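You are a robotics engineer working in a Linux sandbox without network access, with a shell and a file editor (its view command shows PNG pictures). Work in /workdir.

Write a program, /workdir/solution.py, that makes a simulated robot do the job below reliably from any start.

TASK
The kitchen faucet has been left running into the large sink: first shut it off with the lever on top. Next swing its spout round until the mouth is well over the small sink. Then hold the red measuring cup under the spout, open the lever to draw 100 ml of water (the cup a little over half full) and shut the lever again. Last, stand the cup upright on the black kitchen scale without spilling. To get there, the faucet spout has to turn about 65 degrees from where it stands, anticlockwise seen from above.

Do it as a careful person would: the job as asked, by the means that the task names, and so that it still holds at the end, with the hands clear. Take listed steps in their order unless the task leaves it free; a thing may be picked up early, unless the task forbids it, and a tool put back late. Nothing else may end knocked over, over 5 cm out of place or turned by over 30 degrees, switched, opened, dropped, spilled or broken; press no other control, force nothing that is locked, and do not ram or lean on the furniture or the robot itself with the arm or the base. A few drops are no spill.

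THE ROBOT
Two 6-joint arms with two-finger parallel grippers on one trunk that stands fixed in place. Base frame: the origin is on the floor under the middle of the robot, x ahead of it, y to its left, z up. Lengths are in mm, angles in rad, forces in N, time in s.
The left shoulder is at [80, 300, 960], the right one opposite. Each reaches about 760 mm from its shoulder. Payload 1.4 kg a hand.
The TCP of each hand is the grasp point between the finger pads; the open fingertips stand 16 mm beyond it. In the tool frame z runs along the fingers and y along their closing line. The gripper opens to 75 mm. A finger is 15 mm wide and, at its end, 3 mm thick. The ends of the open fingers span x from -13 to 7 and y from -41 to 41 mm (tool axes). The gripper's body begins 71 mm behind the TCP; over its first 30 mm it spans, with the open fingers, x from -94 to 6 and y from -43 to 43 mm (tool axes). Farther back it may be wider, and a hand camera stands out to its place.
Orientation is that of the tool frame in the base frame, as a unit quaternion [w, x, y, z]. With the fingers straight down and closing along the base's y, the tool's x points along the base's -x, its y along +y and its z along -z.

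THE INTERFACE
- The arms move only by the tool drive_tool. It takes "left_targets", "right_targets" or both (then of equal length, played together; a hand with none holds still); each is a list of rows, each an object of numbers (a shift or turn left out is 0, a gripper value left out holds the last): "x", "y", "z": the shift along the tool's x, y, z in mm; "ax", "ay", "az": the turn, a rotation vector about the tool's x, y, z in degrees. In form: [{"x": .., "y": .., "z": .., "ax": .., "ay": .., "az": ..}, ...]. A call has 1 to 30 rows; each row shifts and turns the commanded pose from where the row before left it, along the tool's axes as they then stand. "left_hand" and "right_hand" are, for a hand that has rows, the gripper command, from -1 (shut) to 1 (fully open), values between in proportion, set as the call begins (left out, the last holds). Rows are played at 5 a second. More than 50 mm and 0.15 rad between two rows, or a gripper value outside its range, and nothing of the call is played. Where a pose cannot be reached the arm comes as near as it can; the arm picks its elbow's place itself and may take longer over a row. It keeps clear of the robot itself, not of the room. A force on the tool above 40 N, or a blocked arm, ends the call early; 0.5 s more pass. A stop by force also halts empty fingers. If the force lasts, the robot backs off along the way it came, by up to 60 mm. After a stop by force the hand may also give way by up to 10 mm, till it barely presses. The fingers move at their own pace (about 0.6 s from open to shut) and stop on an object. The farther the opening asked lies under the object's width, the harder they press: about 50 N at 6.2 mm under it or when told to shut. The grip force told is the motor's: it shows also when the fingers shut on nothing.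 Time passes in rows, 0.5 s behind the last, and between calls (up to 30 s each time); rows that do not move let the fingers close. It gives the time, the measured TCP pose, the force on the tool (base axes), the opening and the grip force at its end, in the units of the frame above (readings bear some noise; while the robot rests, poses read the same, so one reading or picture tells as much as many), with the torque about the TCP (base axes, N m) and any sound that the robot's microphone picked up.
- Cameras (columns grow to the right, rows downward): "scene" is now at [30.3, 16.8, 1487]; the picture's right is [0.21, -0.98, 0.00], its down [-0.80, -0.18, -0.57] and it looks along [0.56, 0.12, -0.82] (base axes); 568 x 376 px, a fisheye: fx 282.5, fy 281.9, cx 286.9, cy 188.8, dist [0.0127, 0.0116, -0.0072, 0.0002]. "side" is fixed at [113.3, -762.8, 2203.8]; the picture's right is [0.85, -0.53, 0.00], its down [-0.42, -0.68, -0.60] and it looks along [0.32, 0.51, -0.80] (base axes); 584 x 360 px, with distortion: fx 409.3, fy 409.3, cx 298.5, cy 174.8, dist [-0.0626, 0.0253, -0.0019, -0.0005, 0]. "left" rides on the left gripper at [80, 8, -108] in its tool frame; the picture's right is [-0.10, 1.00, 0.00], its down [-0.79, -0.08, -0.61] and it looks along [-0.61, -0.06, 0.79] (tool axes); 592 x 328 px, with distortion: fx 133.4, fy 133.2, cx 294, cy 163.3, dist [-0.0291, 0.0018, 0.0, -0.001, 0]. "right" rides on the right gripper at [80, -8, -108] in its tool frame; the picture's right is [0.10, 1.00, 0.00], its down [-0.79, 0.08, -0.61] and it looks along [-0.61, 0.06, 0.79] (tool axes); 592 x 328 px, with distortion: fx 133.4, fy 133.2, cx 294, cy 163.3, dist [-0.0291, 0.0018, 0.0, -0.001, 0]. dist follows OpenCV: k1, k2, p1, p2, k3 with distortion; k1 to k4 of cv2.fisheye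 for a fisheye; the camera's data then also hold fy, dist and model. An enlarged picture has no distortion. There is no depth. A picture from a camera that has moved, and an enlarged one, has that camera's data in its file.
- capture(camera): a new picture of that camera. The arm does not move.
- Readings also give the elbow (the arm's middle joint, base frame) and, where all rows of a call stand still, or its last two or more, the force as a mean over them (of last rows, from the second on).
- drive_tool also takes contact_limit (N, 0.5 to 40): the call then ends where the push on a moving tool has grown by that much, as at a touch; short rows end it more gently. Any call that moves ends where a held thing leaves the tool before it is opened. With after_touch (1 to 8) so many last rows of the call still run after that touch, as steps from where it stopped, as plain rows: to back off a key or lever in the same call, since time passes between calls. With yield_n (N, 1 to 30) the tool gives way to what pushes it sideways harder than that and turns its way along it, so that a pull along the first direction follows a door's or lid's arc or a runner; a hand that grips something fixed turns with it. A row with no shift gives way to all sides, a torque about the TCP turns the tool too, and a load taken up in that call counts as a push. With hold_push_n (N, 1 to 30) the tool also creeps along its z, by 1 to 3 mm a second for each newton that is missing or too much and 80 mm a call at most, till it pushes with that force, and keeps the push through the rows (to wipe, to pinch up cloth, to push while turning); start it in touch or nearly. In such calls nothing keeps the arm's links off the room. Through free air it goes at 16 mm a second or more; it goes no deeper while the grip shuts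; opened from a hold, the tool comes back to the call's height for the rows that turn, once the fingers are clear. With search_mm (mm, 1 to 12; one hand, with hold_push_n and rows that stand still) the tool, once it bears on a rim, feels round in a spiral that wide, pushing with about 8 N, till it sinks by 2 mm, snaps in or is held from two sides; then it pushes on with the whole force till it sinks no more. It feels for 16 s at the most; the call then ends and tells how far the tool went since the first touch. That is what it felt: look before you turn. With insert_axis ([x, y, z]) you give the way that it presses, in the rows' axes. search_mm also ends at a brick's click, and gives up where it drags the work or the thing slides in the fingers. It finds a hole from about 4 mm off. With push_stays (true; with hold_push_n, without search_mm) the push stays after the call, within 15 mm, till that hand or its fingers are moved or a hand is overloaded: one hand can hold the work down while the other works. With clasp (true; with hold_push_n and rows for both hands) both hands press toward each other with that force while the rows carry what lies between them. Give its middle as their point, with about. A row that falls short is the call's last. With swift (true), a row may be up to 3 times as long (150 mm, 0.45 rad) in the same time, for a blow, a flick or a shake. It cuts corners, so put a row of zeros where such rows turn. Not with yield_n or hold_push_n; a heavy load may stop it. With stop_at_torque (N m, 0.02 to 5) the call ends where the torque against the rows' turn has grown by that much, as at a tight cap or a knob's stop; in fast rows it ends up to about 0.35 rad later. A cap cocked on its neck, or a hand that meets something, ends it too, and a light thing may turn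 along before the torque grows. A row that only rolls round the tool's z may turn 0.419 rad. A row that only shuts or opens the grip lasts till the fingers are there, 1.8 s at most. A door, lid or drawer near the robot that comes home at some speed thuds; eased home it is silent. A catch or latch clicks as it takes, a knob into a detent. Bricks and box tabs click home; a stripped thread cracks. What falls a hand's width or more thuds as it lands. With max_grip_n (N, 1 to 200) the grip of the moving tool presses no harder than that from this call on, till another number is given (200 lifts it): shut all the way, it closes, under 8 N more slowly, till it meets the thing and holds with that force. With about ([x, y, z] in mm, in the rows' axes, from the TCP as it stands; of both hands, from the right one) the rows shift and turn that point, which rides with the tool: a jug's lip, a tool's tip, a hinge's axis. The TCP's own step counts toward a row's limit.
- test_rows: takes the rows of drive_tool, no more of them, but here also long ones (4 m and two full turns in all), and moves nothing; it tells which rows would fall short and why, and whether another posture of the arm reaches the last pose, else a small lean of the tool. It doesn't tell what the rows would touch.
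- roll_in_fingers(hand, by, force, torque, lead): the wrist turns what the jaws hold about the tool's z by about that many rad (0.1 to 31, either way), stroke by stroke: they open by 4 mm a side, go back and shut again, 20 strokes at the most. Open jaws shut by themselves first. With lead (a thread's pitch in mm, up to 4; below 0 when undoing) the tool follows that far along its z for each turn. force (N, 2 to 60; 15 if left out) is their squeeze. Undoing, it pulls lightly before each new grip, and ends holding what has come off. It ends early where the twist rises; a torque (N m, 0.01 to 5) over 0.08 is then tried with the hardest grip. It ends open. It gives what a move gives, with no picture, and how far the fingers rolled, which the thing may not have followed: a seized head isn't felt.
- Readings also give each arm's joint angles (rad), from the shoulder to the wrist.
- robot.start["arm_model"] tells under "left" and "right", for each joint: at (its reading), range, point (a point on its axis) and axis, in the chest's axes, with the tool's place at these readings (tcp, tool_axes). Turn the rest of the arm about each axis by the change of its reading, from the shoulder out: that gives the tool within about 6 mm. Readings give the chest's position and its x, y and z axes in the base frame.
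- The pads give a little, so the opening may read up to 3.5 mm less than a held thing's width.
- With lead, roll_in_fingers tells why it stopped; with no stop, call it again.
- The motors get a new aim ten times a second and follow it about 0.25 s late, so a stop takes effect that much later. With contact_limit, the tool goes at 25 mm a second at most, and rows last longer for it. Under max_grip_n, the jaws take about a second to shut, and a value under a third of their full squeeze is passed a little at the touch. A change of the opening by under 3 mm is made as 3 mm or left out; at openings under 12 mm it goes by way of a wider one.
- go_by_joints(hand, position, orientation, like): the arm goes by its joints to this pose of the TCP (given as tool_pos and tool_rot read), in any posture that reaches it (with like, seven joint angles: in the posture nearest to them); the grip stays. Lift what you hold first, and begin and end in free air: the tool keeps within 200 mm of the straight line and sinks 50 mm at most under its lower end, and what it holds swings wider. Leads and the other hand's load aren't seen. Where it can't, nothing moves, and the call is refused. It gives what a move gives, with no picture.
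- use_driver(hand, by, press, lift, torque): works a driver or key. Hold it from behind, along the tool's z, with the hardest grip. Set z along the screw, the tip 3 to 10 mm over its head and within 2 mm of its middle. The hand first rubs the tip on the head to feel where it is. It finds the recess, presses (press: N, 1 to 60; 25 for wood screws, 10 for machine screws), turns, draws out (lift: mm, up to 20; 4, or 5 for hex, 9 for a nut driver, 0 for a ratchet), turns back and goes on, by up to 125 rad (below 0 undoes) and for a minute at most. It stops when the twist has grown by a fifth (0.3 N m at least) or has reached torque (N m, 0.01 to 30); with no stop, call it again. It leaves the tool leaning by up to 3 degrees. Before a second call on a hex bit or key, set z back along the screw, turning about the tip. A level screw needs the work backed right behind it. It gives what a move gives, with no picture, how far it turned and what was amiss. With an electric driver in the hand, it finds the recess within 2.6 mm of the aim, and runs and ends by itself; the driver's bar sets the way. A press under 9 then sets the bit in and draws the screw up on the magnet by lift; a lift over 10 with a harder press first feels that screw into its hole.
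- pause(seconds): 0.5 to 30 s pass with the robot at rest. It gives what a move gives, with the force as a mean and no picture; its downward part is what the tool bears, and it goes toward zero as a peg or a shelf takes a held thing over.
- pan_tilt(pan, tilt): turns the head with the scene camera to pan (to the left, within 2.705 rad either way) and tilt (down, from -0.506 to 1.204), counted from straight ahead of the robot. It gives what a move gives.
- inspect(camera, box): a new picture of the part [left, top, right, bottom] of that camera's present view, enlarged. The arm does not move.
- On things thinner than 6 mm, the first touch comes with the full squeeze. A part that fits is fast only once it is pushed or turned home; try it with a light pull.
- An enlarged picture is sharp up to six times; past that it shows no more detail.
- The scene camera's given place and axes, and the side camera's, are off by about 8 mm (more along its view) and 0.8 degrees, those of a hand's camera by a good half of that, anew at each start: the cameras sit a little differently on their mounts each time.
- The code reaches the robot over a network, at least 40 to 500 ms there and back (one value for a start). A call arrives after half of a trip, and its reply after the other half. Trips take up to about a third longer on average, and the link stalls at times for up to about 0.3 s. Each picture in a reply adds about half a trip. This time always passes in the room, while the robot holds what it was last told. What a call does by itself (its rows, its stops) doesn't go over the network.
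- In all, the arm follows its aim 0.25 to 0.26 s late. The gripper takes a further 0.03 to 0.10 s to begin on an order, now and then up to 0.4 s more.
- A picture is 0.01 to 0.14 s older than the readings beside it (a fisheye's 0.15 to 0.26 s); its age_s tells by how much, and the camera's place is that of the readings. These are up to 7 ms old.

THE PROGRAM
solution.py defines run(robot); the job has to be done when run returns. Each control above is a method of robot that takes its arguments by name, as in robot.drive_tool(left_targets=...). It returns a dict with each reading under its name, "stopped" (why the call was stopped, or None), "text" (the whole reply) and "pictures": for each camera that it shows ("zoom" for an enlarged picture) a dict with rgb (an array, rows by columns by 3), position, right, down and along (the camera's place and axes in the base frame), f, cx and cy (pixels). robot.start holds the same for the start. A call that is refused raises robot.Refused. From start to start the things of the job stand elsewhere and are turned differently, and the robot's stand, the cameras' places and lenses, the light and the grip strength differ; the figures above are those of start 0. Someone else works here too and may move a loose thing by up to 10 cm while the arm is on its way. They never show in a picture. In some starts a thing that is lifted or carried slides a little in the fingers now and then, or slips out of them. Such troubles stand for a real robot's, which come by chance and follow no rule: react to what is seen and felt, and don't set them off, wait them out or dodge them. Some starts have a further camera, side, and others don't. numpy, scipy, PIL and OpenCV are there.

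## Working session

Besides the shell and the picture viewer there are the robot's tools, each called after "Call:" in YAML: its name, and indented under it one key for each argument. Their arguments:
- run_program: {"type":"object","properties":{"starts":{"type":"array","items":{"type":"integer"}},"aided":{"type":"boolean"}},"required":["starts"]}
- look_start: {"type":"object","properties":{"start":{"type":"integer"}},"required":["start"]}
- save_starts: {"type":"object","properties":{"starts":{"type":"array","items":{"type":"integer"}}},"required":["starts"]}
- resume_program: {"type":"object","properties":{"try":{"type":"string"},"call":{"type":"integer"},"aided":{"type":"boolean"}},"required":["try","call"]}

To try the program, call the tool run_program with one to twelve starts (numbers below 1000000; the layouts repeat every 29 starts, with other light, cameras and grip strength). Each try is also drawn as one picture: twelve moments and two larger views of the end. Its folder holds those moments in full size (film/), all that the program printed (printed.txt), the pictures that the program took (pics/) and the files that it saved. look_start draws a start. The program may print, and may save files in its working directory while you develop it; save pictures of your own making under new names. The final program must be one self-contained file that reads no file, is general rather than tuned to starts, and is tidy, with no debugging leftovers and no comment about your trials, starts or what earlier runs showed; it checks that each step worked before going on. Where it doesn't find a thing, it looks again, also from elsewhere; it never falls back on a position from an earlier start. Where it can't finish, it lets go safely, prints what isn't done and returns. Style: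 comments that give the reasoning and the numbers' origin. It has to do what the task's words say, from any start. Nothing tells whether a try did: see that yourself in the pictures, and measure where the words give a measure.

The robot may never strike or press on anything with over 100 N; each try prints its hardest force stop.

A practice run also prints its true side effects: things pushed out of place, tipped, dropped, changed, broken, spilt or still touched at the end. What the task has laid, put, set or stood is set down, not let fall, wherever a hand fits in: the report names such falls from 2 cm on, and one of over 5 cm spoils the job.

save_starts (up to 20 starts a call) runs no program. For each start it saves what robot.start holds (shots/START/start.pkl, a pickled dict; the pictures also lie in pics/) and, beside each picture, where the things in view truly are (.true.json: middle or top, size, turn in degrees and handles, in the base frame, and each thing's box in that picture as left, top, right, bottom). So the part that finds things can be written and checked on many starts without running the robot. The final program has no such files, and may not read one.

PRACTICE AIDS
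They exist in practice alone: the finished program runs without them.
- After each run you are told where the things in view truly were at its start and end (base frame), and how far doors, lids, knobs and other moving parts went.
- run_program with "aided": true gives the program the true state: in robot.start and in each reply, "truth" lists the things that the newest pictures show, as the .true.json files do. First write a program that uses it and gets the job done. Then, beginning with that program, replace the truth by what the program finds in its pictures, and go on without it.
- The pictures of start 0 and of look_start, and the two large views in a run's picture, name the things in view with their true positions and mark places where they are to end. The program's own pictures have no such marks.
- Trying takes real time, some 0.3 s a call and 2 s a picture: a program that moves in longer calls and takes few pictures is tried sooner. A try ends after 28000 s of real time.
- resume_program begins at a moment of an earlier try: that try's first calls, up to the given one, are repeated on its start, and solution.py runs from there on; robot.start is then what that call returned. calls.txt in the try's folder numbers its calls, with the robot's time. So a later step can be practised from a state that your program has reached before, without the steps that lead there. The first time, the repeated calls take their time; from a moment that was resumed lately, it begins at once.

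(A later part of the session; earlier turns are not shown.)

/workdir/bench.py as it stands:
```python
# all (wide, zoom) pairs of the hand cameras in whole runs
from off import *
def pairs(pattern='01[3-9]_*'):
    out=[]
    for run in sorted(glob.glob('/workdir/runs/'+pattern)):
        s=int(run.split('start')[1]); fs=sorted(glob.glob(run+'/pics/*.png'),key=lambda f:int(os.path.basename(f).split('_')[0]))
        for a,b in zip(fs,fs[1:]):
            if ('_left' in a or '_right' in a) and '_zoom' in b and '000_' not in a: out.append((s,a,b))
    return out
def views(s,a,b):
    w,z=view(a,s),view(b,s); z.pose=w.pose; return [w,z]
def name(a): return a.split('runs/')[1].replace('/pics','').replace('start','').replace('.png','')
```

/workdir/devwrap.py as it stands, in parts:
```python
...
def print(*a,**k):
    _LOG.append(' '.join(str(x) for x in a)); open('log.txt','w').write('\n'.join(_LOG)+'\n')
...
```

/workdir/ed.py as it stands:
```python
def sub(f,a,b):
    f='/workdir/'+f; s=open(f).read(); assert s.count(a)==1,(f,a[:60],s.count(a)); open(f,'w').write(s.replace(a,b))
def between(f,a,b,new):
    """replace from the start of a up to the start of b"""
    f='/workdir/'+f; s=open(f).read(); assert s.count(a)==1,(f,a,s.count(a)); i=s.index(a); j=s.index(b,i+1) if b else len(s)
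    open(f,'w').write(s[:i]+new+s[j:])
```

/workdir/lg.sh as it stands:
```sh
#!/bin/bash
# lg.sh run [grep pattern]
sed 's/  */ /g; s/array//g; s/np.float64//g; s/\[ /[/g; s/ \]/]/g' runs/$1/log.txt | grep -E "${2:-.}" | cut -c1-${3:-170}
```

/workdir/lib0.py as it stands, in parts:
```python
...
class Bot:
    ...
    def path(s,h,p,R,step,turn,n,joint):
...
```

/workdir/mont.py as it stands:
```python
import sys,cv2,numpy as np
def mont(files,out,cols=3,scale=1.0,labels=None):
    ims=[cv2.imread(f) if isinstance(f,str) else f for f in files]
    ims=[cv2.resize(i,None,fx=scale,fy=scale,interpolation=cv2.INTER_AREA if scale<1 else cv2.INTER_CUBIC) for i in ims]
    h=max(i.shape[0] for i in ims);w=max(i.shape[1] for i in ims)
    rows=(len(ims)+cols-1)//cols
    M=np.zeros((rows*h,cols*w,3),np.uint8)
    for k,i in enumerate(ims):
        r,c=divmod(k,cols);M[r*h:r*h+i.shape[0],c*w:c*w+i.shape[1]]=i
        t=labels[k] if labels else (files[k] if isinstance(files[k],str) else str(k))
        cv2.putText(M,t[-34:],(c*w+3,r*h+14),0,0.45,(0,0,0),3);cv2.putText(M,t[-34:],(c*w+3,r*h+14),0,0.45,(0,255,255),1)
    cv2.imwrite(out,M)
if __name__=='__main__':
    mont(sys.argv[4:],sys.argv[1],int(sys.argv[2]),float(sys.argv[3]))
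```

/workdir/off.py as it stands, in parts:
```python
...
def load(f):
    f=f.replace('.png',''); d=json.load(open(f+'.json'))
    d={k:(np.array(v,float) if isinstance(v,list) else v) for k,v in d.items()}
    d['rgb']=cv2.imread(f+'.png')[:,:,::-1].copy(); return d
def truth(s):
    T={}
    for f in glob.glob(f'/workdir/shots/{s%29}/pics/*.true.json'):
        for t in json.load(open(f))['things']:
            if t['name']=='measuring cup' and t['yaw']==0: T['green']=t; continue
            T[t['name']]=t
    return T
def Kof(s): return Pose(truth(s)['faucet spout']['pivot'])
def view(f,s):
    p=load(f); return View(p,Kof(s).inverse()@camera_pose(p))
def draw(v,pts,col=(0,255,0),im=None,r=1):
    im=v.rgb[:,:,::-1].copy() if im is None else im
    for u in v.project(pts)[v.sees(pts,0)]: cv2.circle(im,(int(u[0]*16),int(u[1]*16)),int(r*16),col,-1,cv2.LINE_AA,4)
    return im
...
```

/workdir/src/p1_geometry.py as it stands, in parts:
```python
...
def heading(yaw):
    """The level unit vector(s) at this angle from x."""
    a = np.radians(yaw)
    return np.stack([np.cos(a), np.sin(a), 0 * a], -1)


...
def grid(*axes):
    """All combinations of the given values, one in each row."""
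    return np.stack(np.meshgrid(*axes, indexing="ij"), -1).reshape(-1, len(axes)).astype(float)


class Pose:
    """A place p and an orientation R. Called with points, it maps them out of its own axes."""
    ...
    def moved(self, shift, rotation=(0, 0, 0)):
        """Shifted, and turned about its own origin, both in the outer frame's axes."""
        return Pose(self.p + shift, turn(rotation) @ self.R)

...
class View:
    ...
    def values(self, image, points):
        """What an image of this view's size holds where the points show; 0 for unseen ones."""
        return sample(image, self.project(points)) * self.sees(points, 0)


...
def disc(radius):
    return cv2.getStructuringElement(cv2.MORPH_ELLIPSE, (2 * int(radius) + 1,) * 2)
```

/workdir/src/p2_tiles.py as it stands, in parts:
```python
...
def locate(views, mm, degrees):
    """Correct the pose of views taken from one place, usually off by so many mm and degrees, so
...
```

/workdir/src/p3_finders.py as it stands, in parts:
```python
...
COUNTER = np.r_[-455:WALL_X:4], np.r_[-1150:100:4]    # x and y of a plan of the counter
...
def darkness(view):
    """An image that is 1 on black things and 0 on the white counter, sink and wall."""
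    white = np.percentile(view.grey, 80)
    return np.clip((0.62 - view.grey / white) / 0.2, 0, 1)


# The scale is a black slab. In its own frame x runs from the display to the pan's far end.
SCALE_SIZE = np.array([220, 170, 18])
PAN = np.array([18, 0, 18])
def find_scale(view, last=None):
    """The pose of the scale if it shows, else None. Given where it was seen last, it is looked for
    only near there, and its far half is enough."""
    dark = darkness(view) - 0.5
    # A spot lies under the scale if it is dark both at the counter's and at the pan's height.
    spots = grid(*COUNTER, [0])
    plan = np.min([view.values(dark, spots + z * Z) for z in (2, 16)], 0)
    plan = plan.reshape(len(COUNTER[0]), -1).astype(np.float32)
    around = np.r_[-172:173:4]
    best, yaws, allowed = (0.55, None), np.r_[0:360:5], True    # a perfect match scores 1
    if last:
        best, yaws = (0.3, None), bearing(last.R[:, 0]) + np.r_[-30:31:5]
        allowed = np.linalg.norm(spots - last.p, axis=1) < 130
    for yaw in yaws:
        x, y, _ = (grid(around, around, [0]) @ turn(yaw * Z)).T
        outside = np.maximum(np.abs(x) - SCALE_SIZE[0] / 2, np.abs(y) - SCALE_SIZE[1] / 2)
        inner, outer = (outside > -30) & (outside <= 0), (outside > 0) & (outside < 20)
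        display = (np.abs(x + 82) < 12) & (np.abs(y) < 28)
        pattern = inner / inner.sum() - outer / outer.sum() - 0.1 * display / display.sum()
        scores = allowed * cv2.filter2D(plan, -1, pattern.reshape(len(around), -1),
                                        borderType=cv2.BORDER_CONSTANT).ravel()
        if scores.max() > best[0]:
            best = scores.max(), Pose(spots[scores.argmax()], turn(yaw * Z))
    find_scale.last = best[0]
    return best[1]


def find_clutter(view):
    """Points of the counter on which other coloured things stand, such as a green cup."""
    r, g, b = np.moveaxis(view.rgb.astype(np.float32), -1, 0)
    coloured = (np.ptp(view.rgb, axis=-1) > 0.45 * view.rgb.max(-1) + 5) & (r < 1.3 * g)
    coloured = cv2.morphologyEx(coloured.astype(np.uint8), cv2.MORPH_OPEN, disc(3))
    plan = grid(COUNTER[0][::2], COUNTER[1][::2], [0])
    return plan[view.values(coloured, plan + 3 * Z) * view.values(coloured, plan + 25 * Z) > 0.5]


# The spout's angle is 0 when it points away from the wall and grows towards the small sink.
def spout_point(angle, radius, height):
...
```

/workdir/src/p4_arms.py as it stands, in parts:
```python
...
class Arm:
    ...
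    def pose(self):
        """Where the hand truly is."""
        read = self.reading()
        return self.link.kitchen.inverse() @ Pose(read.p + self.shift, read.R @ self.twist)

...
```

Call:
run_program:
  starts: [10,11,12,13,24,17]
  aided: true

```text
start 10: the program ran to its end; ended at 412 s after 424 calls; force stops 0; side effects: none; picture: runs/022_start10/film.png
truly, at the start (base frame, mm): faucet lever middle [789.0, 250.0, 1071.0], turned to 20.0 degrees (shut 0.0, open 32.0); faucet spout middle [693.0, 291.0, 1029.0], turned to -22.0 degrees (shut -22.0, open 62.0); measuring cup middle [472.0, -284.0, 949.0], turned 16.0 degrees; kitchen scale pan top [568.0, -438.0, 928.0], turned -90.0 degrees; kitchen scale tare button middle [464.0, -493.0, 929.0], slid to -0.0 (shut 0.0, open 2.0); kitchen scale middle [550.0, -438.0, 919.0], turned -90.0 degrees; lime peel middle [435.0, -817.0, 923.0], turned 15.0 degrees
truly, at the end (base frame, mm): faucet lever middle [782.0, 250.0, 1064.0], turned to 0.0 degrees (shut 0.0, open 32.0); faucet spout middle [716.0, 174.0, 1029.0], turned to 44.2 degrees (shut -22.0, open 62.0); measuring cup middle [562.0, -436.0, 967.0], turned -17.0 degrees; kitchen scale pan top [568.0, -438.0, 928.0], turned -90.0 degrees; kitchen scale tare button middle [464.0, -493.0, 929.0], slid to -0.0 (shut 0.0, open 2.0); kitchen scale middle [550.0, -438.0, 919.0], turned -90.0 degrees; lime peel middle [435.0, -817.0, 923.0], turned 15.0 degrees
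truly, parts that move: faucet lever turns from 0 (shut) to 32 (open) degrees: 20 at the start, -0 to 20 on the way, 0 at the end; faucet spout turns from -22 (shut) to 62 (open) degrees: -22 at the start, -22 to 44.2 on the way, 44.2 at the end; kitchen scale tare button slides from 0 (shut) to 2 (open) mm: -0 at the start, -0 to -0 on the way, -0 at the end; blind vane seventeen turns from 0 (shut) to 70 (open) degrees: 0 at the start, 0 to 0 on the way, 0 at the end; blind vane eighteen turns from 0 (shut) to 70 (open) degrees: 0 at the start, 0 to 0 on the way, 0 at the end; blind vane sixteen turns from 0 (shut) to 70 (open) degrees: 0 at the start, 0 to 0 on the way, 0 at the end; blind vane fifteen turns from 0 (shut) to 70 (open) degrees: 0 at the start, 0 to 0 on the way, 0 at the end; blind vane nineteen turns from 0 (shut) to 70 (open) degrees: 0 at the start, 0 to 0 on the way, 0 at the end
p holds 40 ml 8 8.3; the cup holds 86 ml 9 8.3; trouble: the right camera finds no tiles to tell where the hand is; trouble: the right camera finds no tiles to tell where the hand is; trouble: the right camera finds no tiles to tell where the hand is; put back; the cup holds 91 ml 1 8.3; the cup holds 100 ml 1 10.107807066257308; done: the cup stands on the scale with about 100 ml; calls 422 410.2

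start 11: the program ran to its end; ended at 259 s after 232 calls; force stops 0; side effects: none; picture: runs/022_start11/film.png
truly, at the start (base frame, mm): faucet lever middle [789.0, 250.0, 1071.0], turned to 20.0 degrees (shut 0.0, open 32.0); faucet spout middle [693.0, 291.0, 1029.0], turned to -22.0 degrees (shut -22.0, open 62.0); measuring cup middle [424.0, -267.0, 949.0], turned -123.0 degrees; kitchen scale pan top [568.0, -415.0, 928.0], turned -90.0 degrees; kitchen scale tare button middle [464.0, -470.0, 929.0], slid to -0.0 (shut 0.0, open 2.0); kitchen scale middle [550.0, -415.0, 919.0], turned -90.0 degrees; lime peel middle [435.0, -817.0, 923.0], turned 15.0 degrees
truly, at the end (base frame, mm): faucet lever middle [782.0, 250.0, 1064.0], turned to 0.0 degrees (shut 0.0, open 32.0); faucet spout middle [714.0, 176.0, 1029.0], turned to 42.7 degrees (shut -22.0, open 62.0); measuring cup middle [566.0, -417.0, 967.0], turned -145.0 degrees; kitchen scale pan top [568.0, -415.0, 928.0], turned -90.0 degrees; kitchen scale tare button middle [464.0, -470.0, 929.0], slid to -0.0 (shut 0.0, open 2.0); kitchen scale middle [550.0, -415.0, 919.0], turned -90.0 degrees; lime peel middle [435.0, -817.0, 923.0], turned 15.0 degrees
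truly, parts that move: faucet lever turns from 0 (shut) to 32 (open) degrees: 20 at the start, -0 to 20 on the way, 0 at the end; faucet spout turns from -22 (shut) to 62 (open) degrees: -22 at the start, -22 to 42.7 on the way, 42.7 at the end; kitchen scale tare button slides from 0 (shut) to 2 (open) mm: -0 at the start, -0 to -0 on the way, -0 at the end; blind vane seventeen turns from 0 (shut) to 70 (open) degrees: 0 at the start, 0 to 0 on the way, 0 at the end; blind vane eighteen turns from 0 (shut) to 70 (open) degrees: 0 at the start, 0 to 0 on the way, 0 at the end; blind vane sixteen turns from 0 (shut) to 70 (open) degrees: 0 at the start, 0 to 0 on the way, 0 at the end; sponge drawer slides from 0 (shut) to 390 (open) mm: 0 at the start, 0 to 0 on the way, 0 at the end; disposal switch turns from 0 (shut) to 36 (open) degrees: -0 at the start, -0 to -0 on the way, -0 at the end
the cup holds 26 ml 8 8.3; the cup holds 92 ml 18 8.3; the cup holds 100 ml 1 8.3; done: the cup stands on the scale with about 100 ml; calls 230 256.9

start 12: the program ran to its end; ended at 319 s after 342 calls; force stops 0; side effects: none; picture: runs/022_start12/film.png
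truly, at the start (base frame, mm): faucet lever middle [789.0, 250.0, 1071.0], turned to 20.0 degrees (shut 0.0, open 32.0); faucet spout middle [693.0, 291.0, 1029.0], turned to -22.0 degrees (shut -22.0, open 62.0); measuring cup middle [490.0, -228.0, 949.0], turned 176.0 degrees; kitchen scale pan top [527.0, -380.0, 928.0], turned -90.0 degrees; kitchen scale tare button middle [423.0, -435.0, 929.0], slid to -0.0 (shut 0.0, open 2.0); kitchen scale middle [509.0, -380.0, 919.0], turned -90.0 degrees; lime peel middle [435.0, -817.0, 923.0], turned 15.0 degrees; dessert plate middle [435.0, -850.0, 920.0], turned 0.0 degrees; orange peel middle [409.0, -865.0, 923.0], turned 14.0 degrees
truly, at the end (base frame, mm): faucet lever middle [782.0, 250.0, 1064.0], turned to 0.0 degrees (shut 0.0, open 32.0); faucet spout middle [713.0, 177.0, 1029.0], turned to 41.6 degrees (shut -22.0, open 62.0); measuring cup middle [491.0, -227.0, 949.0], turned -175.0 degrees; kitchen scale pan top [527.0, -380.0, 928.0], turned -90.0 degrees; kitchen scale middle [509.0, -380.0, 919.0], turned -90.0 degrees; kitchen scale tare button middle [423.0, -435.0, 929.0], slid to -0.0 (shut 0.0, open 2.0); measuring cup middle [709.0, -250.0, 949.0], turned 0.0 degrees
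truly, parts that move: faucet lever turns from 0 (shut) to 32 (open) degrees: 20 at the start, -0 to 20 on the way, 0 at the end; faucet spout turns from -22 (shut) to 62 (open) degrees: -22 at the start, -22 to 41.6 on the way, 41.6 at the end; kitchen scale tare button slides from 0 (shut) to 2 (open) mm: -0 at the start, -0 to -0 on the way, -0 at the end; blind vane seventeen turns from 0 (shut) to 70 (open) degrees: 0 at the start, 0 to 0 on the way, 0 at the end; blind vane eighteen turns from 0 (shut) to 70 (open) degrees: 0 at the start, 0 to 0 on the way, 0 at the end; blind vane sixteen turns from 0 (shut) to 70 (open) degrees: 0 at the start, 0 to 0 on the way, 0 at the end; sponge drawer slides from 0 (shut) to 390 (open) mm: 0 at the start, 0 to 0 on the way, 0 at the end; disposal switch turns from 0 (shut) to 36 (open) degrees: -0 at the start, -0 to -0 on the way, -0 at the end
the cup holds 33 ml 8 8.3; the cup holds 73 ml 12 8.3; the cup holds 103 ml 7 8.3; trouble: the scale doesn't stay where it was seen; trouble: the scale doesn't stay where it was seen; trouble: the scale doesn't stay where it was seen; trouble: the scale doesn't stay where it was seen; put back; not done: draw 100 ml and stand the cup on the scale; calls 338 315.1

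start 13: the program ran to its end; ended at 293 s after 233 calls; force stops 0; side effects: none; picture: runs/022_start13/film.png
truly, at the start (base frame, mm): faucet lever middle [839.0, 250.0, 1071.0], turned to 20.0 degrees (shut 0.0, open 32.0); faucet spout middle [743.0, 291.0, 1029.0], turned to -22.0 degrees (shut -22.0, open 62.0); measuring cup middle [628.0, -188.0, 949.0], turned -107.0 degrees; kitchen scale pan top [692.0, -380.0, 928.0], turned -90.0 degrees; kitchen scale tare button middle [588.0, -435.0, 929.0], slid to -0.0 (shut 0.0, open 2.0); sponge drawer middle [592.0, -415.0, 675.0], slid to 0.0 (shut 0.0, open 390.0); kitchen scale middle [674.0, -380.0, 919.0], turned -90.0 degrees
truly, at the end (base frame, mm): faucet lever middle [832.0, 250.0, 1064.0], turned to 0.0 degrees (shut 0.0, open 32.0); faucet spout middle [766.0, 174.0, 1029.0], turned to 43.7 degrees (shut -22.0, open 62.0); measuring cup middle [691.0, -379.0, 967.0], turned -124.0 degrees; kitchen scale pan top [692.0, -380.0, 928.0], turned -90.0 degrees; kitchen scale tare button middle [588.0, -435.0, 929.0], slid to -0.0 (shut 0.0, open 2.0); kitchen scale middle [674.0, -380.0, 919.0], turned -90.0 degrees
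truly, parts that move: faucet lever turns from 0 (shut) to 32 (open) degrees: 20 at the start, -0 to 20 on the way, 0 at the end; faucet spout turns from -22 (shut) to 62 (open) degrees: -22 at the start, -22 to 43.7 on the way, 43.7 at the end; kitchen scale tare button slides from 0 (shut) to 2 (open) mm: -0 at the start, -0 to -0 on the way, -0 at the end; sponge drawer slides from 0 (shut) to 390 (open) mm: 0 at the start, 0 to 0 on the way, 0 at the end; blind vane seventeen turns from 0 (shut) to 70 (open) degrees: 0 at the start, 0 to 0 on the way, 0 at the end; blind vane eighteen turns from 0 (shut) to 70 (open) degrees: 0 at the start, 0 to 0 on the way, 0 at the end; blind vane sixteen turns from 0 (shut) to 70 (open) degrees: 0 at the start, 0 to 0 on the way, 0 at the end; blind vane nineteen turns from 0 (shut) to 70 (open) degrees: 0 at the start, 0 to 0 on the way, 0 at the end
the cup holds 39 ml 8 8.3; the cup holds 87 ml 9 8.3; the cup holds 99 ml 1 8.3; done: the cup stands on the scale with about 99 ml; calls 231 290.2

start 24: the program ran to its end; ended at 354 s after 281 calls; force stops 0; side effects: none; picture: runs/022_start24/film.png
truly, at the start (base frame, mm): faucet lever middle [739.0, 0.0, 1071.0], turned to 20.0 degrees (shut 0.0, open 32.0); faucet spout middle [643.0, 41.0, 1029.0], turned to -22.0 degrees (shut -22.0, open 62.0); measuring cup middle [394.0, -547.0, 949.0], turned 29.0 degrees; kitchen scale pan top [583.0, -630.0, 928.0], turned -90.0 degrees; sponge middle [735.0, 360.0, 925.0]; sink stopper middle [755.0, -300.0, 924.0], turned 0.0 degrees; kitchen scale middle [565.0, -630.0, 919.0], turned -90.0 degrees; kitchen scale tare button middle [479.0, -685.0, 929.0], slid to -0.0 (shut 0.0, open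 2.0); measuring cup middle [765.0, -500.0, 949.0], turned 0.0 degrees; sponge drawer middle [492.0, -665.0, 675.0], slid to 0.0 (shut 0.0, open 390.0)
truly, at the end (base frame, mm): faucet lever middle [732.0, 0.0, 1064.0], turned to 0.0 degrees (shut 0.0, open 32.0); faucet spout middle [667.0, -77.0, 1029.0], turned to 44.4 degrees (shut -22.0, open 62.0); measuring cup middle [582.0, -634.0, 967.0], turned 37.0 degrees; kitchen scale pan top [583.0, -630.0, 928.0], turned -90.0 degrees; kitchen scale tare button middle [479.0, -685.0, 929.0], slid to -0.0 (shut 0.0, open 2.0); kitchen scale middle [565.0, -630.0, 919.0], turned -90.0 degrees
truly, parts that move: faucet lever turns from 0 (shut) to 32 (open) degrees: 20 at the start, 0 to 20 on the way, 0 at the end; faucet spout turns from -22 (shut) to 62 (open) degrees: -22 at the start, -22 to 44.4 on the way, 44.4 at the end; kitchen scale tare button slides from 0 (shut) to 2 (open) mm: -0 at the start, -0 to -0 on the way, -0 at the end; sponge drawer slides from 0 (shut) to 390 (open) mm: 0 at the start, 0 to 0 on the way, 0 at the end; blind vane seventeen turns from 0 (shut) to 70 (open) degrees: 0 at the start, 0 to 0 on the way, 0 at the end; blind vane eighteen turns from 0 (shut) to 70 (open) degrees: 0 at the start, 0 to 0 on the way, 0 at the end; blind vane sixteen turns from 0 (shut) to 70 (open) degrees: 0 at the start, 0 to 0 on the way, 0 at the end; blind vane nineteen turns from 0 (shut) to 70 (open) degrees: 0 at the start, 0 to 0 on the way, 0 at the end
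the cup holds 36 ml 8 8.3; the cup holds 85 ml 10 8.3; the cup holds 99 ml 2 8.3; done: the cup stands on the scale with about 99 ml; calls 279 351.6

start 17: the program ran to its end; ended at 291 s after 216 calls; force stops 0; side effects: none; picture: runs/022_start17/film.png
truly, at the start (base frame, mm): faucet lever middle [789.0, 250.0, 1071.0], turned to 20.0 degrees (shut 0.0, open 32.0); faucet spout middle [693.0, 291.0, 1029.0], turned to -22.0 degrees (shut -22.0, open 62.0); measuring cup middle [587.0, -347.0, 949.0], turned 108.0 degrees; kitchen scale pan top [568.0, -527.0, 928.0], turned -90.0 degrees; kitchen scale tare button middle [464.0, -582.0, 929.0], slid to -0.0 (shut 0.0, open 2.0); kitchen scale middle [550.0, -527.0, 919.0], turned -90.0 degrees; lime peel middle [435.0, -817.0, 923.0], turned 15.0 degrees; dessert plate middle [435.0, -850.0, 920.0], turned 0.0 degrees; orange peel middle [409.0, -865.0, 923.0], turned 14.0 degrees
truly, at the end (base frame, mm): faucet lever middle [782.0, 250.0, 1064.0], turned to -0.0 degrees (shut 0.0, open 32.0); faucet spout middle [715.0, 175.0, 1029.0], turned to 43.0 degrees (shut -22.0, open 62.0); measuring cup middle [568.0, -530.0, 967.0], turned 88.0 degrees; kitchen scale pan top [568.0, -527.0, 928.0], turned -90.0 degrees; kitchen scale tare button middle [464.0, -582.0, 929.0], slid to -0.0 (shut 0.0, open 2.0); kitchen scale middle [550.0, -527.0, 919.0], turned -90.0 degrees; lime peel middle [435.0, -817.0, 923.0], turned 15.0 degrees
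truly, parts that move: faucet lever turns from 0 (shut) to 32 (open) degrees: 20 at the start, 0 to 20 on the way, -0 at the end; faucet spout turns from -22 (shut) to 62 (open) degrees: -22 at the start, -22 to 43 on the way, 43 at the end; kitchen scale tare button slides from 0 (shut) to 2 (open) mm: -0 at the start, -0 to -0 on the way, -0 at the end; blind vane seventeen turns from 0 (shut) to 70 (open) degrees: 0 at the start, 0 to 0 on the way, 0 at the end; blind vane eighteen turns from 0 (shut) to 70 (open) degrees: 0 at the start, 0 to 0 on the way, 0 at the end; blind vane sixteen turns from 0 (shut) to 70 (open) degrees: 0 at the start, 0 to 0 on the way, 0 at the end; sponge drawer slides from 0 (shut) to 390 (open) mm: 0 at the start, 0 to 0 on the way, 0 at the end; disposal switch turns from 0 (shut) to 36 (open) degrees: -0 at the start, -0 to -0 on the way, -0 at the end
the cup holds 27 ml 8 8.3; the cup holds 74 ml 16 8.3; the cup holds 102 ml 8 8.3; done: the cup stands on the scale with about 102 ml; calls 214 288.4
```

```bash
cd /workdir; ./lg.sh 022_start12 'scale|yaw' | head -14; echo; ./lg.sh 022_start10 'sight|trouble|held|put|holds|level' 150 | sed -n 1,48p
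```

```text
 74.1 scale seen (([-287., -630., 0.]), 0) 0.86 true [-286. -630. 9.]
 74.1 yaw 11 straight 11 clutter 67 [-50.8 -509.5 0.]
220.5 yaw -9 straight -9 clutter 67 [-50.8 -509.5 0.]
225.4 scale seen (([-227., -630., 0.]), 0) 0.54 true [-286. -630. 9.]
225.4 yaw -8 straight -8 clutter 67 [-50.8 -509.5 0.]
228.1 scale seen (([-283., -630., 0.]), 0) 0.44 true [-286. -630. 9.]
228.1 yaw -9 straight -9 clutter 67 [-50.8 -509.5 0.]
230.6 scale seen (([-231., -630., 0.]), 0) 0.56 true [-286. -630. 9.]
230.6 yaw -8 straight -8 clutter 67 [-50.8 -509.5 0.]
233.2 scale seen (([-199., -630., 0.]), 0) 0.47 true [-286. -630. 9.]
233.2 yaw -8 straight -8 clutter 67 [-50.8 -509.5 0.]
235.5 scale seen (([-283., -630., 0.]), 0) 0.43 true [-286. -630. 9.]
trouble: the scale doesn't stay where it was seen
245.2 yaw -9 straight -9 clutter 67 [-50.8 -509.5 0.]

 22.9 sight left [-92.5 -3.4 219.7] [0.1 -11.9 -0.] shift [-3.6 -14.3 -13.] hits 89 0.95 F [-4.0, 1.3, 0.5]
 26.0 sight left [-50.6 -2.6 218.7] [0. -11.7 -0.5] shift [-2.8 -15.7 -13.2] hits 75 0.96 F [-6.5, 0.2, -0.1]
 29.4 sight left [-51.2 1.7 217.4] [0. -11.7 0.3] shift [-3.3 -14.1 -13.5] hits 76 1.00 F [-2.7, 0.4, -1.7]
 93.0 held foot [-5.6 0.3 -59.1] axis [1.3 -0.2] w 62.9 fit 0.30 centre [-376.9 -533. 134.1] true (([-379., -535., 136.]), 0)
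100.1 held foot [-5. 0.2 -59.] axis [0.3 -0.2] w 62.9 fit 0.36 centre [-245.1 -218.2 109.7] true (([-242., -222., 109.]), 1)
104.2 held foot [-4.9 0.3 -59.2] axis [1. -0.2] w 62.9 fit 0.39 centre [-156.9 -156.4 -33.2] true (([-159., -158., -35.]), 12)
105.7 sight right [-155.8 -157.2 -15.] [34.4 14.1 -0.1] shift [-11.4 -9.4 -6.7] hits 71 0.88 F [-1.1, -0.7, 0.5]
138.4 held foot [-8.9 0.6 -59.4] axis [2.1 -0.2] w 62.3 fit 0.23 centre [-469.1 -350.4 99.8] true (([-468., -351., 101.]), 1)
141.3 level 25.75 open 0.67 [22] cup [-470.8 -352.1 61.6] axis [2.1 2. 57.2] true (([-469., -351., 101.]), 1)
the cup holds 40 ml 8 8.3
149.4 held foot [-6.1 -0.2 -58.6] axis [-2.1 -0.2] w 61.6 fit 0.33 centre [-248.1 -217.6 112.5] true (([-249., -220., 114.]), 4)
153.3 held foot [-6.6 -0.8 -58.4] axis [-3.1 -0.2] w 60.6 fit 0.55 centre [-158.4 -158. -34.4] true (([-161., -158., -37.]), 14)
154.8 sight right [-150.4 -152.8 -15.] [34.7 13.9 0.1] shift [-10.9 -10.7 -5.3] hits 58 0.91 F [-7.0, -4.1, 0.5]
154.8 sight right [-151.3 -149.9 -17.5] [35. 14.1 0.1] shift [-11.7 -7.8 -7.8] hits 64 0.93 F [-7.0, -4.1, 0.5]
170.3 held foot [-9.4 -0.2 -58.9] axis [-0.7 -0.2] w 61.0 fit 0.29 centre [-465.6 -352. 100.1] true (([-465., -354., 102.]), 1)
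173.2 level 46.0 open 0.63 [23] cup [-463.9 -354. 59.8] axis [1.3 0.5 57.3] true (([-464., -354., 102.]), 1)
the cup holds 86 ml 9 8.3
181.2 held foot [-6.8 -0.7 -58.2] axis [-4. -0.2] w 61.0 fit 0.48 centre [-244.5 -222.2 109.7] true (([-245., -225., 112.]), 2)
185.5 held foot [-6.4 -0.8 -58.2] axis [-3.8 -0.2] w 61.0 fit 0.51 centre [-153.4 -157.1 -37.] true (([-154., -159., -40.]), 14)
187.0 sight right [-148.7 -154.4 -14.2] [34.1 14. 0.1] shift [-11.2 -10.7 -5.3] hits 57 0.89 F [1.7, 0.4, -0.8]
187.0 sight right [-148.7 -154.4 -14.2] [34.1 14. 0.1] shift [-11.2 -10.7 -5.3] hits 62 0.94 F [1.7, 0.4, -0.8]
trouble: the right camera finds no tiles to tell where the hand is
220.2 held foot [-7.2 -0.6 -58.2] axis [-3.5 -0.2] w 61.0 fit 0.48 centre [-247.6 -215.6 114.8] true (([-250., -216., 115.]), 1)
224.7 held foot [-7.1 -1.1 -58.1] axis [-5.9 -0.2] w 60.2 fit 0.51 centre [-159.9 -150.4 -33.4] true (([-161., -151., -37.]), 16)
226.2 sight right [-152.1 -146.2 -12.8] [34.8 14.2 0.] shift [-11.7 -10.6 -4.8] hits 56 0.86 F [-6.8, -4.5, -0.9]
226.2 sight right [-152.1 -146.2 -12.8] [34.8 14.2 0.] shift [-11.7 -10.6 -4.8] hits 58 0.95 F [-6.8, -4.5, -0.9]
trouble: the right camera finds no tiles to tell where the hand is
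234.8 held foot [-7.2 -1. -58.] axis [-6.5 -0.2] w 60.2 fit 0.63 centre [-244.4 -217.7 115.7] true (([-247., -215., 115.]), 1)
239.4 held foot [-5.6 -2.3 -57.1] axis [-12.4 -0.2] w 59.7 fit 0.73 centre [-154. -158.7 -33.6] true (([-154., -158., -37.]), 20)
240.8 sight right [-143.2 -146.2 -13.2] [34.2 14.1 -0.2] shift [-13.3 -8.1 -4.7] hits 51 0.94 F [-5.8, -4.3, 0.5]
240.8 sight right [-143.2 -146.2 -13.2] [34.2 14.1 -0.2] shift [-13.3 -8.1 -4.7] hits 57 0.95 F [-5.8, -4.3, 0.5]
trouble: the right camera finds no tiles to tell where the hand is
251.4 held foot [-6. -2.2 -56.9] axis [-12.8 -0.2] w 59.7 fit 0.75 centre [-324.2 -528.2 80.8] true (([-327., -530., 83.]), 5)
255.9 held foot [-6. -2.2 -57.1] axis [-13.2 -0.2] w 59.7 fit 0.64 centre [-320. -530.4 53.3] true (([-319., -530., 53.]), 5)
put back
293.5 held foot [4.3 0.1 -52.5] axis [-2.4 0.2] w 61.2 fit 0.48 centre [-363.1 -528.8 125.5] true (([-365., -535., 129.]), 1)
300.4 held foot [4.8 -0. -52.4] axis [-3.1 0.2] w 61.2 fit 0.52 centre [-244. -223.4 109.7] true (([-241., -231., 111.]), 0)
304.8 held foot [5.3 -0.1 -52.7] axis [-2.7 0.2] w 61.2 fit 0.72 centre [-154.2 -157.2 -28.7] true (([-155., -159., -32.]), 15)
306.2 sight right [-157.2 -158.9 -14.7] [34.8 14.2 0.1] shift [-12.2 -8.6 -7.4] hits 71 0.84 F [4.4, 3.6, -1.8]
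337.5 held foot [2. 0.4 -53.2] axis [-1.2 0.2] w 61.2 fit 0.50 centre [-466.9 -341.5 105.9] true (([-466., -342., 107.]), 0)
340.4 level 48.0 open 0.88 [31] cup [-465.8 -341.9 65.3] axis [2.2 0.1 57.3] true (([-465., -342., 107.]), 0)
the cup holds 91 ml 1 8.3
348.6 held foot [8.3 -0.4 -49.7] axis [-5.5 0.2] w 60.6 fit 0.61 centre [-244.6 -219.3 110.8] true (([-246., -222., 113.]), 4)
352.7 held foot [12.7 0.2 -44.9] axis [-8.5 0.2] w 60.0 fit 0.91 centre [-151.3 -155.2 -18.] true (([-154., -157., -21.]), 21)
354.1 sight right [-157.5 -159.6 -17.8] [34.3 15. 0.1] shift [-11.8 -8.8 -6.9] hits 67 0.87 F [-4.1, -2.6, -0.2]
366.8 held foot [8.5 0.1 -45.8] axis [-6.4 0.2] w 60.0 fit 0.65 centre [-468.4 -339.6 112.2] true (([-468., -340., 113.]), 7)
369.6 level 51.75 open 0.48 [30] cup [-469.1 -335.3 72.6] axis [3.5 -6.5 56.8] true (([-467., -340., 113.]), 7)
the cup holds 100 ml 1 10.107807066257308
```

```bash
cd /workdir && for s in 11 12 13 24 17; do echo $s $(./lg.sh 022_start$s 'held' | sed -E 's/^ ?([0-9]+)\.[0-9] held foot \[([^ ]+) [^ ]+ ([^ ]+)\] axis \[([^ ]+) .* w ([0-9.]+) .*/\1:\2,\3,\4,w\5/' | awk 'NR==1||NR%4==0' | head -6); done; for s in 10 11 13 24 17; do ./lg.sh 022_start$s 'scale seen' | cut -c1-75| sed 's/scale seen//' | tr '\n' ';'; echo; done; awk '$2>220 && $2<229' runs/022_start12/calls.txt | tr '\n' ';'; ls runs/022_start12/pics | grep right.png | tail -50 | head -12 | tr '\n' ' '; ls runs/022_start11/pics | grep right.png | tail -8 | tr '\n' ' '
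```

```text
11 91:1.5,-55.,-0.4,w63.3 140:-1.1,-55.3,-1.,w62.6 189:1.2,-54.7,-2.2,w63.0 238:0.1,-54.9,-1.3,w63.0
12 89:-2.2,-55.,-0.2,w63.2 137:-3.7,-55.2,0.6,w63.2 181:-2.3,-54.8,-2.4,w62.6 228:-2.7,-55.,-4.3,w61.5 246:-2.5,-55.,-4.8,w61.5 257:-3.,-55.1,-3.8,w61.5
13 114:-2.1,-56.2,-0.3,w62.4 170:-2.3,-56.2,-0.7,w62.8 219:-1.8,-56.1,-0.8,w62.8 271:-2.5,-56.2,-0.3,w62.8
24 103:-3.6,-57.6,0.8,w61.7 160:-3.9,-55.6,-1.1,w60.8 260:-2.2,-53.6,-3.7,w60.5 334:-2.3,-53.5,-4.5,w60.5
17 107:-3.7,-57.5,1.6,w61.2 160:-5.1,-57.9,2.7,w61.4 212:-3.4,-57.6,1.7,w61.6 269:-3.8,-57.5,1.6,w61.6
 76.1  (([-247., -686., 0.]), 0) 0.84 true [-245. -688. 9.];273.6  (([-247., -686., 0.]), 0) 0.87 true [-245. -688. 9.];390.8  (([-247., -686., 0.]), 0) 0.65 true [-245. -688. 9.];397.2  (([-243., -686., 0.]), 0) 0.48 true [-245. -688. 9.];410.2  (([-247., -686., 0.]), 0) 0.81 true [-245. -688. 9.];
 70.5  (([-247., -666., 0.]), 0) 0.83 true [-245. -665. 9.];234.5  (([-243., -666., 0.]), 0) 0.68 true [-245. -665. 9.];242.7  (([-239., -662., 0.]), 0) 0.44 true [-245. -665. 9.];256.9  (([-247., -666., 0.]), 0) 0.80 true [-245. -665. 9.];
 95.4  (([-171., -630., 0.]), 0) 0.89 true [-171. -630. 9.];267.6  (([-171., -630., 0.]), 0) 0.66 true [-171. -630. 9.];274.3  (([-163., -630., 0.]), 0) 0.45 true [-171. -630. 9.];290.2  (([-171., -630., 0.]), 0) 0.81 true [-171. -630. 9.];
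 84.6  (([-183., -630., 0.]), 0) 0.71 true [-180. -630. 9.];329.8  (([-179., -630., 0.]), 0) 0.72 true [-180. -630. 9.];336.5  (([-175., -630., 0.]), 0) 0.51 true [-180. -630. 9.];351.6  (([-183., -630., 0.]), 0) 0.68 true [-180. -630. 9.];
 87.6  (([-247., -774., 0.]), 0) 0.89 true [-245. -777. 9.];265.2  (([-243., -778., 0.]), 0) 0.66 true [-245. -777. 9.];272.6  (([-239., -778., 0.]), 0) 0.44 true [-245. -777. 9.];288.4  (([-247., -774., 0.]), 0) 0.77 true [-245. -777. 9.];
200 220.5 s drive_tool;201 225.4 s drive_tool;202 225.5 s capture;203 225.7 s inspect;204 225.8 s capture;205 226.0 s inspect;206 228.1 s drive_tool;207 228.2 s capture;208 228.4 s inspect;209 228.6 s capture;210 228.8 s inspect;179_right.png 191_right.png 193_right.png 196_right.png 200_right.png 207_right.png 228_right.png 230_right.png 233_right.png 235_right.png 238_right.png 240_right.png 210_right.png 231_right.png 233_right.png 236_right.png 240_right.png 244_right.png 246_right.png 249_right.png 
```

```bash
cd /workdir && cat > t10.py <<'E'
from off import *
ims=[];labs=[]
for s,n in ((12,'230_right'),(11,'233_right'),(11,'240_right')):
    v=view(f'runs/022_start{s}/pics/{n}',s); print(locate([v],12,2.8),v.pose.p)
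    c=np.array(truth(s)['kitchen scale']['centre'])-Kof(s).p; S=Pose([*c[:2],0])
    e=np.r_[-1:1.01:.1]; edge=np.concatenate([grid(e,[-1,1],[1]),grid([-1,1],e,[1])])*SCALE_SIZE*[.5,.5,1]
    ims.append(draw(v,S(edge))[:200,60:530]); labs.append(f'{s} {n}')
    ims.append(cv2.cvtColor((darkness(v)*255).astype(np.uint8),cv2.COLOR_GRAY2BGR)[:200,60:530]); labs.append('')
mont(ims,'v/a.png',2,1.2,labels=labs)
E
python3 t10.py
```

```text
True [-497.7 -600.8  130.5]
True [-460.8 -614.4  127.5]
True [-348.4 -641.7   71.2]
```

View /workdir/v/a.png

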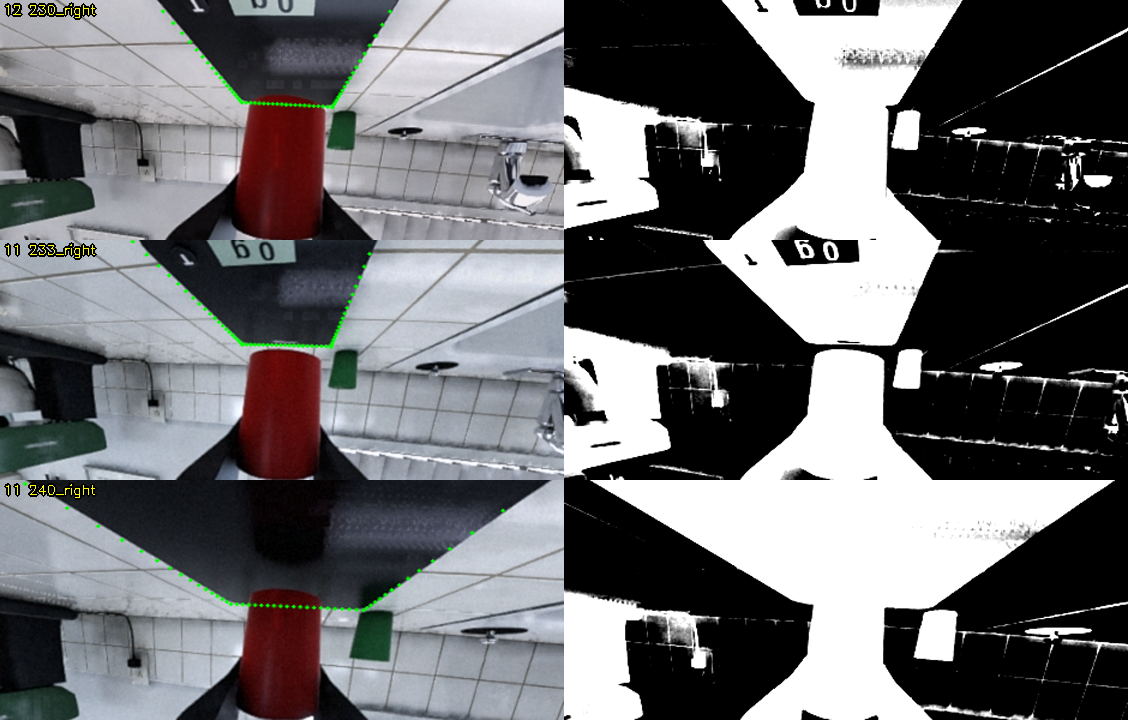

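```bash
cd /workdir && python3 - <<'E'
import sys; sys.path.insert(0,'/workdir')
from ed import *
f='src/p3_finders.py'
sub(f,"""    dark = darkness(view) - 0.5
    # A spot""","""    dark = (darkness(view) - 0.5) * ~coloured(view)    # what a cup hides counts neither way
    # A spot""")
sub(f,"""# The scale is a black slab.""","""def coloured(view):
    \"\"\"A mask of the things with a strong colour.\"\"\"
    mask = np.ptp(view.rgb, axis=-1) > 0.45 * view.rgb.max(-1) + 5
    return cv2.morphologyEx(mask.astype(np.uint8), cv2.MORPH_OPEN, disc(3)) > 0


# The scale is a black slab.""")
between(f,'def find_clutter(view):',"# The spout's angle is 0",'''def find_clutter(view):
    """Points of the counter on which coloured things other than red ones stand."""
    others = coloured(view) & (view.rgb[..., 0] < 1.3 * view.rgb[..., 1])
    plan = grid(COUNTER[0][::2], COUNTER[1][::2], [0])
    return plan[view.values(others, plan + 3 * Z) * view.values(others, plan + 25 * Z) > 0.5]


''')
E
cat > t15.py <<'E'
from bench import *
rng=np.random.default_rng(1)
for run in ['022_start%d'%k for k in (10,11,12,13,24,17)]+['019_start14','019_start16','018_start6','018_start8','018_start9']:
    s=int(run.split('start')[1]); c=np.array(truth(s)['kitchen scale']['centre'])-Kof(s).p; S=Pose([*c[:2],0]); o=[]; seen=[]
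    for s,a,b in pairs(run):
        if 'right' not in a or json.load(open(b.replace('.png','.json')))['cy']<310: continue
        vs=views(s,a,b); p=vs[0].pose.p
        if abs(p[1]-c[1])>80 or int(os.path.basename(a)[:3])<150 or p[2]<58 or any(np.linalg.norm(p-q)<25 for q in seen): continue
        seen.append(p)
        if not locate(vs,12,2.8): continue
        r=find_scale(vs[0],S); e=[None if r is None else int(np.linalg.norm(r(PAN)-S(PAN)))]; sc=find_scale.last
        for k in range(3):
            r=find_scale(vs[0],S.moved(heading(rng.uniform(0,360))*rng.uniform(40,100),rng.uniform(-15,15)*Z)); e.append(None if r is None else int(np.linalg.norm(r(PAN)-S(PAN))))
        o.append('z%d %.2f %s'%(p[2],sc,e))
    print(run,*o,sep=' | ')
E
OMP_NUM_THREADS=1 python3 t15.py
```

```text
022_start10 | z136 0.66 [2, 2, 3, 3] | z74 0.47 [2, 3, 2, 3]
022_start11 | z136 0.68 [2, 1, 2, 2] | z79 0.43 [6, 6, 6, 9]
022_start12 | z126 0.51 [1, 54, 1, 1] | z134 0.46 [3, 3, 3, 3] | z133 0.43 [3, 3, 3, 3]
022_start13 | z142 0.67 [4, 4, 4, 4] | z80 0.46 [8, 12, 12, 8]
022_start24 | z79 0.50 [5, 5, 5, 5]
022_start17 | z70 0.43 [6, 6, 5, 6]
019_start14 | z117 0.59 [0, 0, 0, 0] | z70 0.40 [4, 4, 4, 4]
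019_start16 | z148 0.72 [2, 2, 2, 2] | z90 0.46 [6, 6, 6, 6]
018_start6 | z124 0.62 [6, 6, 6, 6] | z68 0.40 [6, 6, 6, 6]
018_start8 | z130 0.68 [1, 1, 1, 1] | z76 0.45 [1, 1, 1, 5]
018_start9 | z73 0.44 [6, 6, 6, 9]
```

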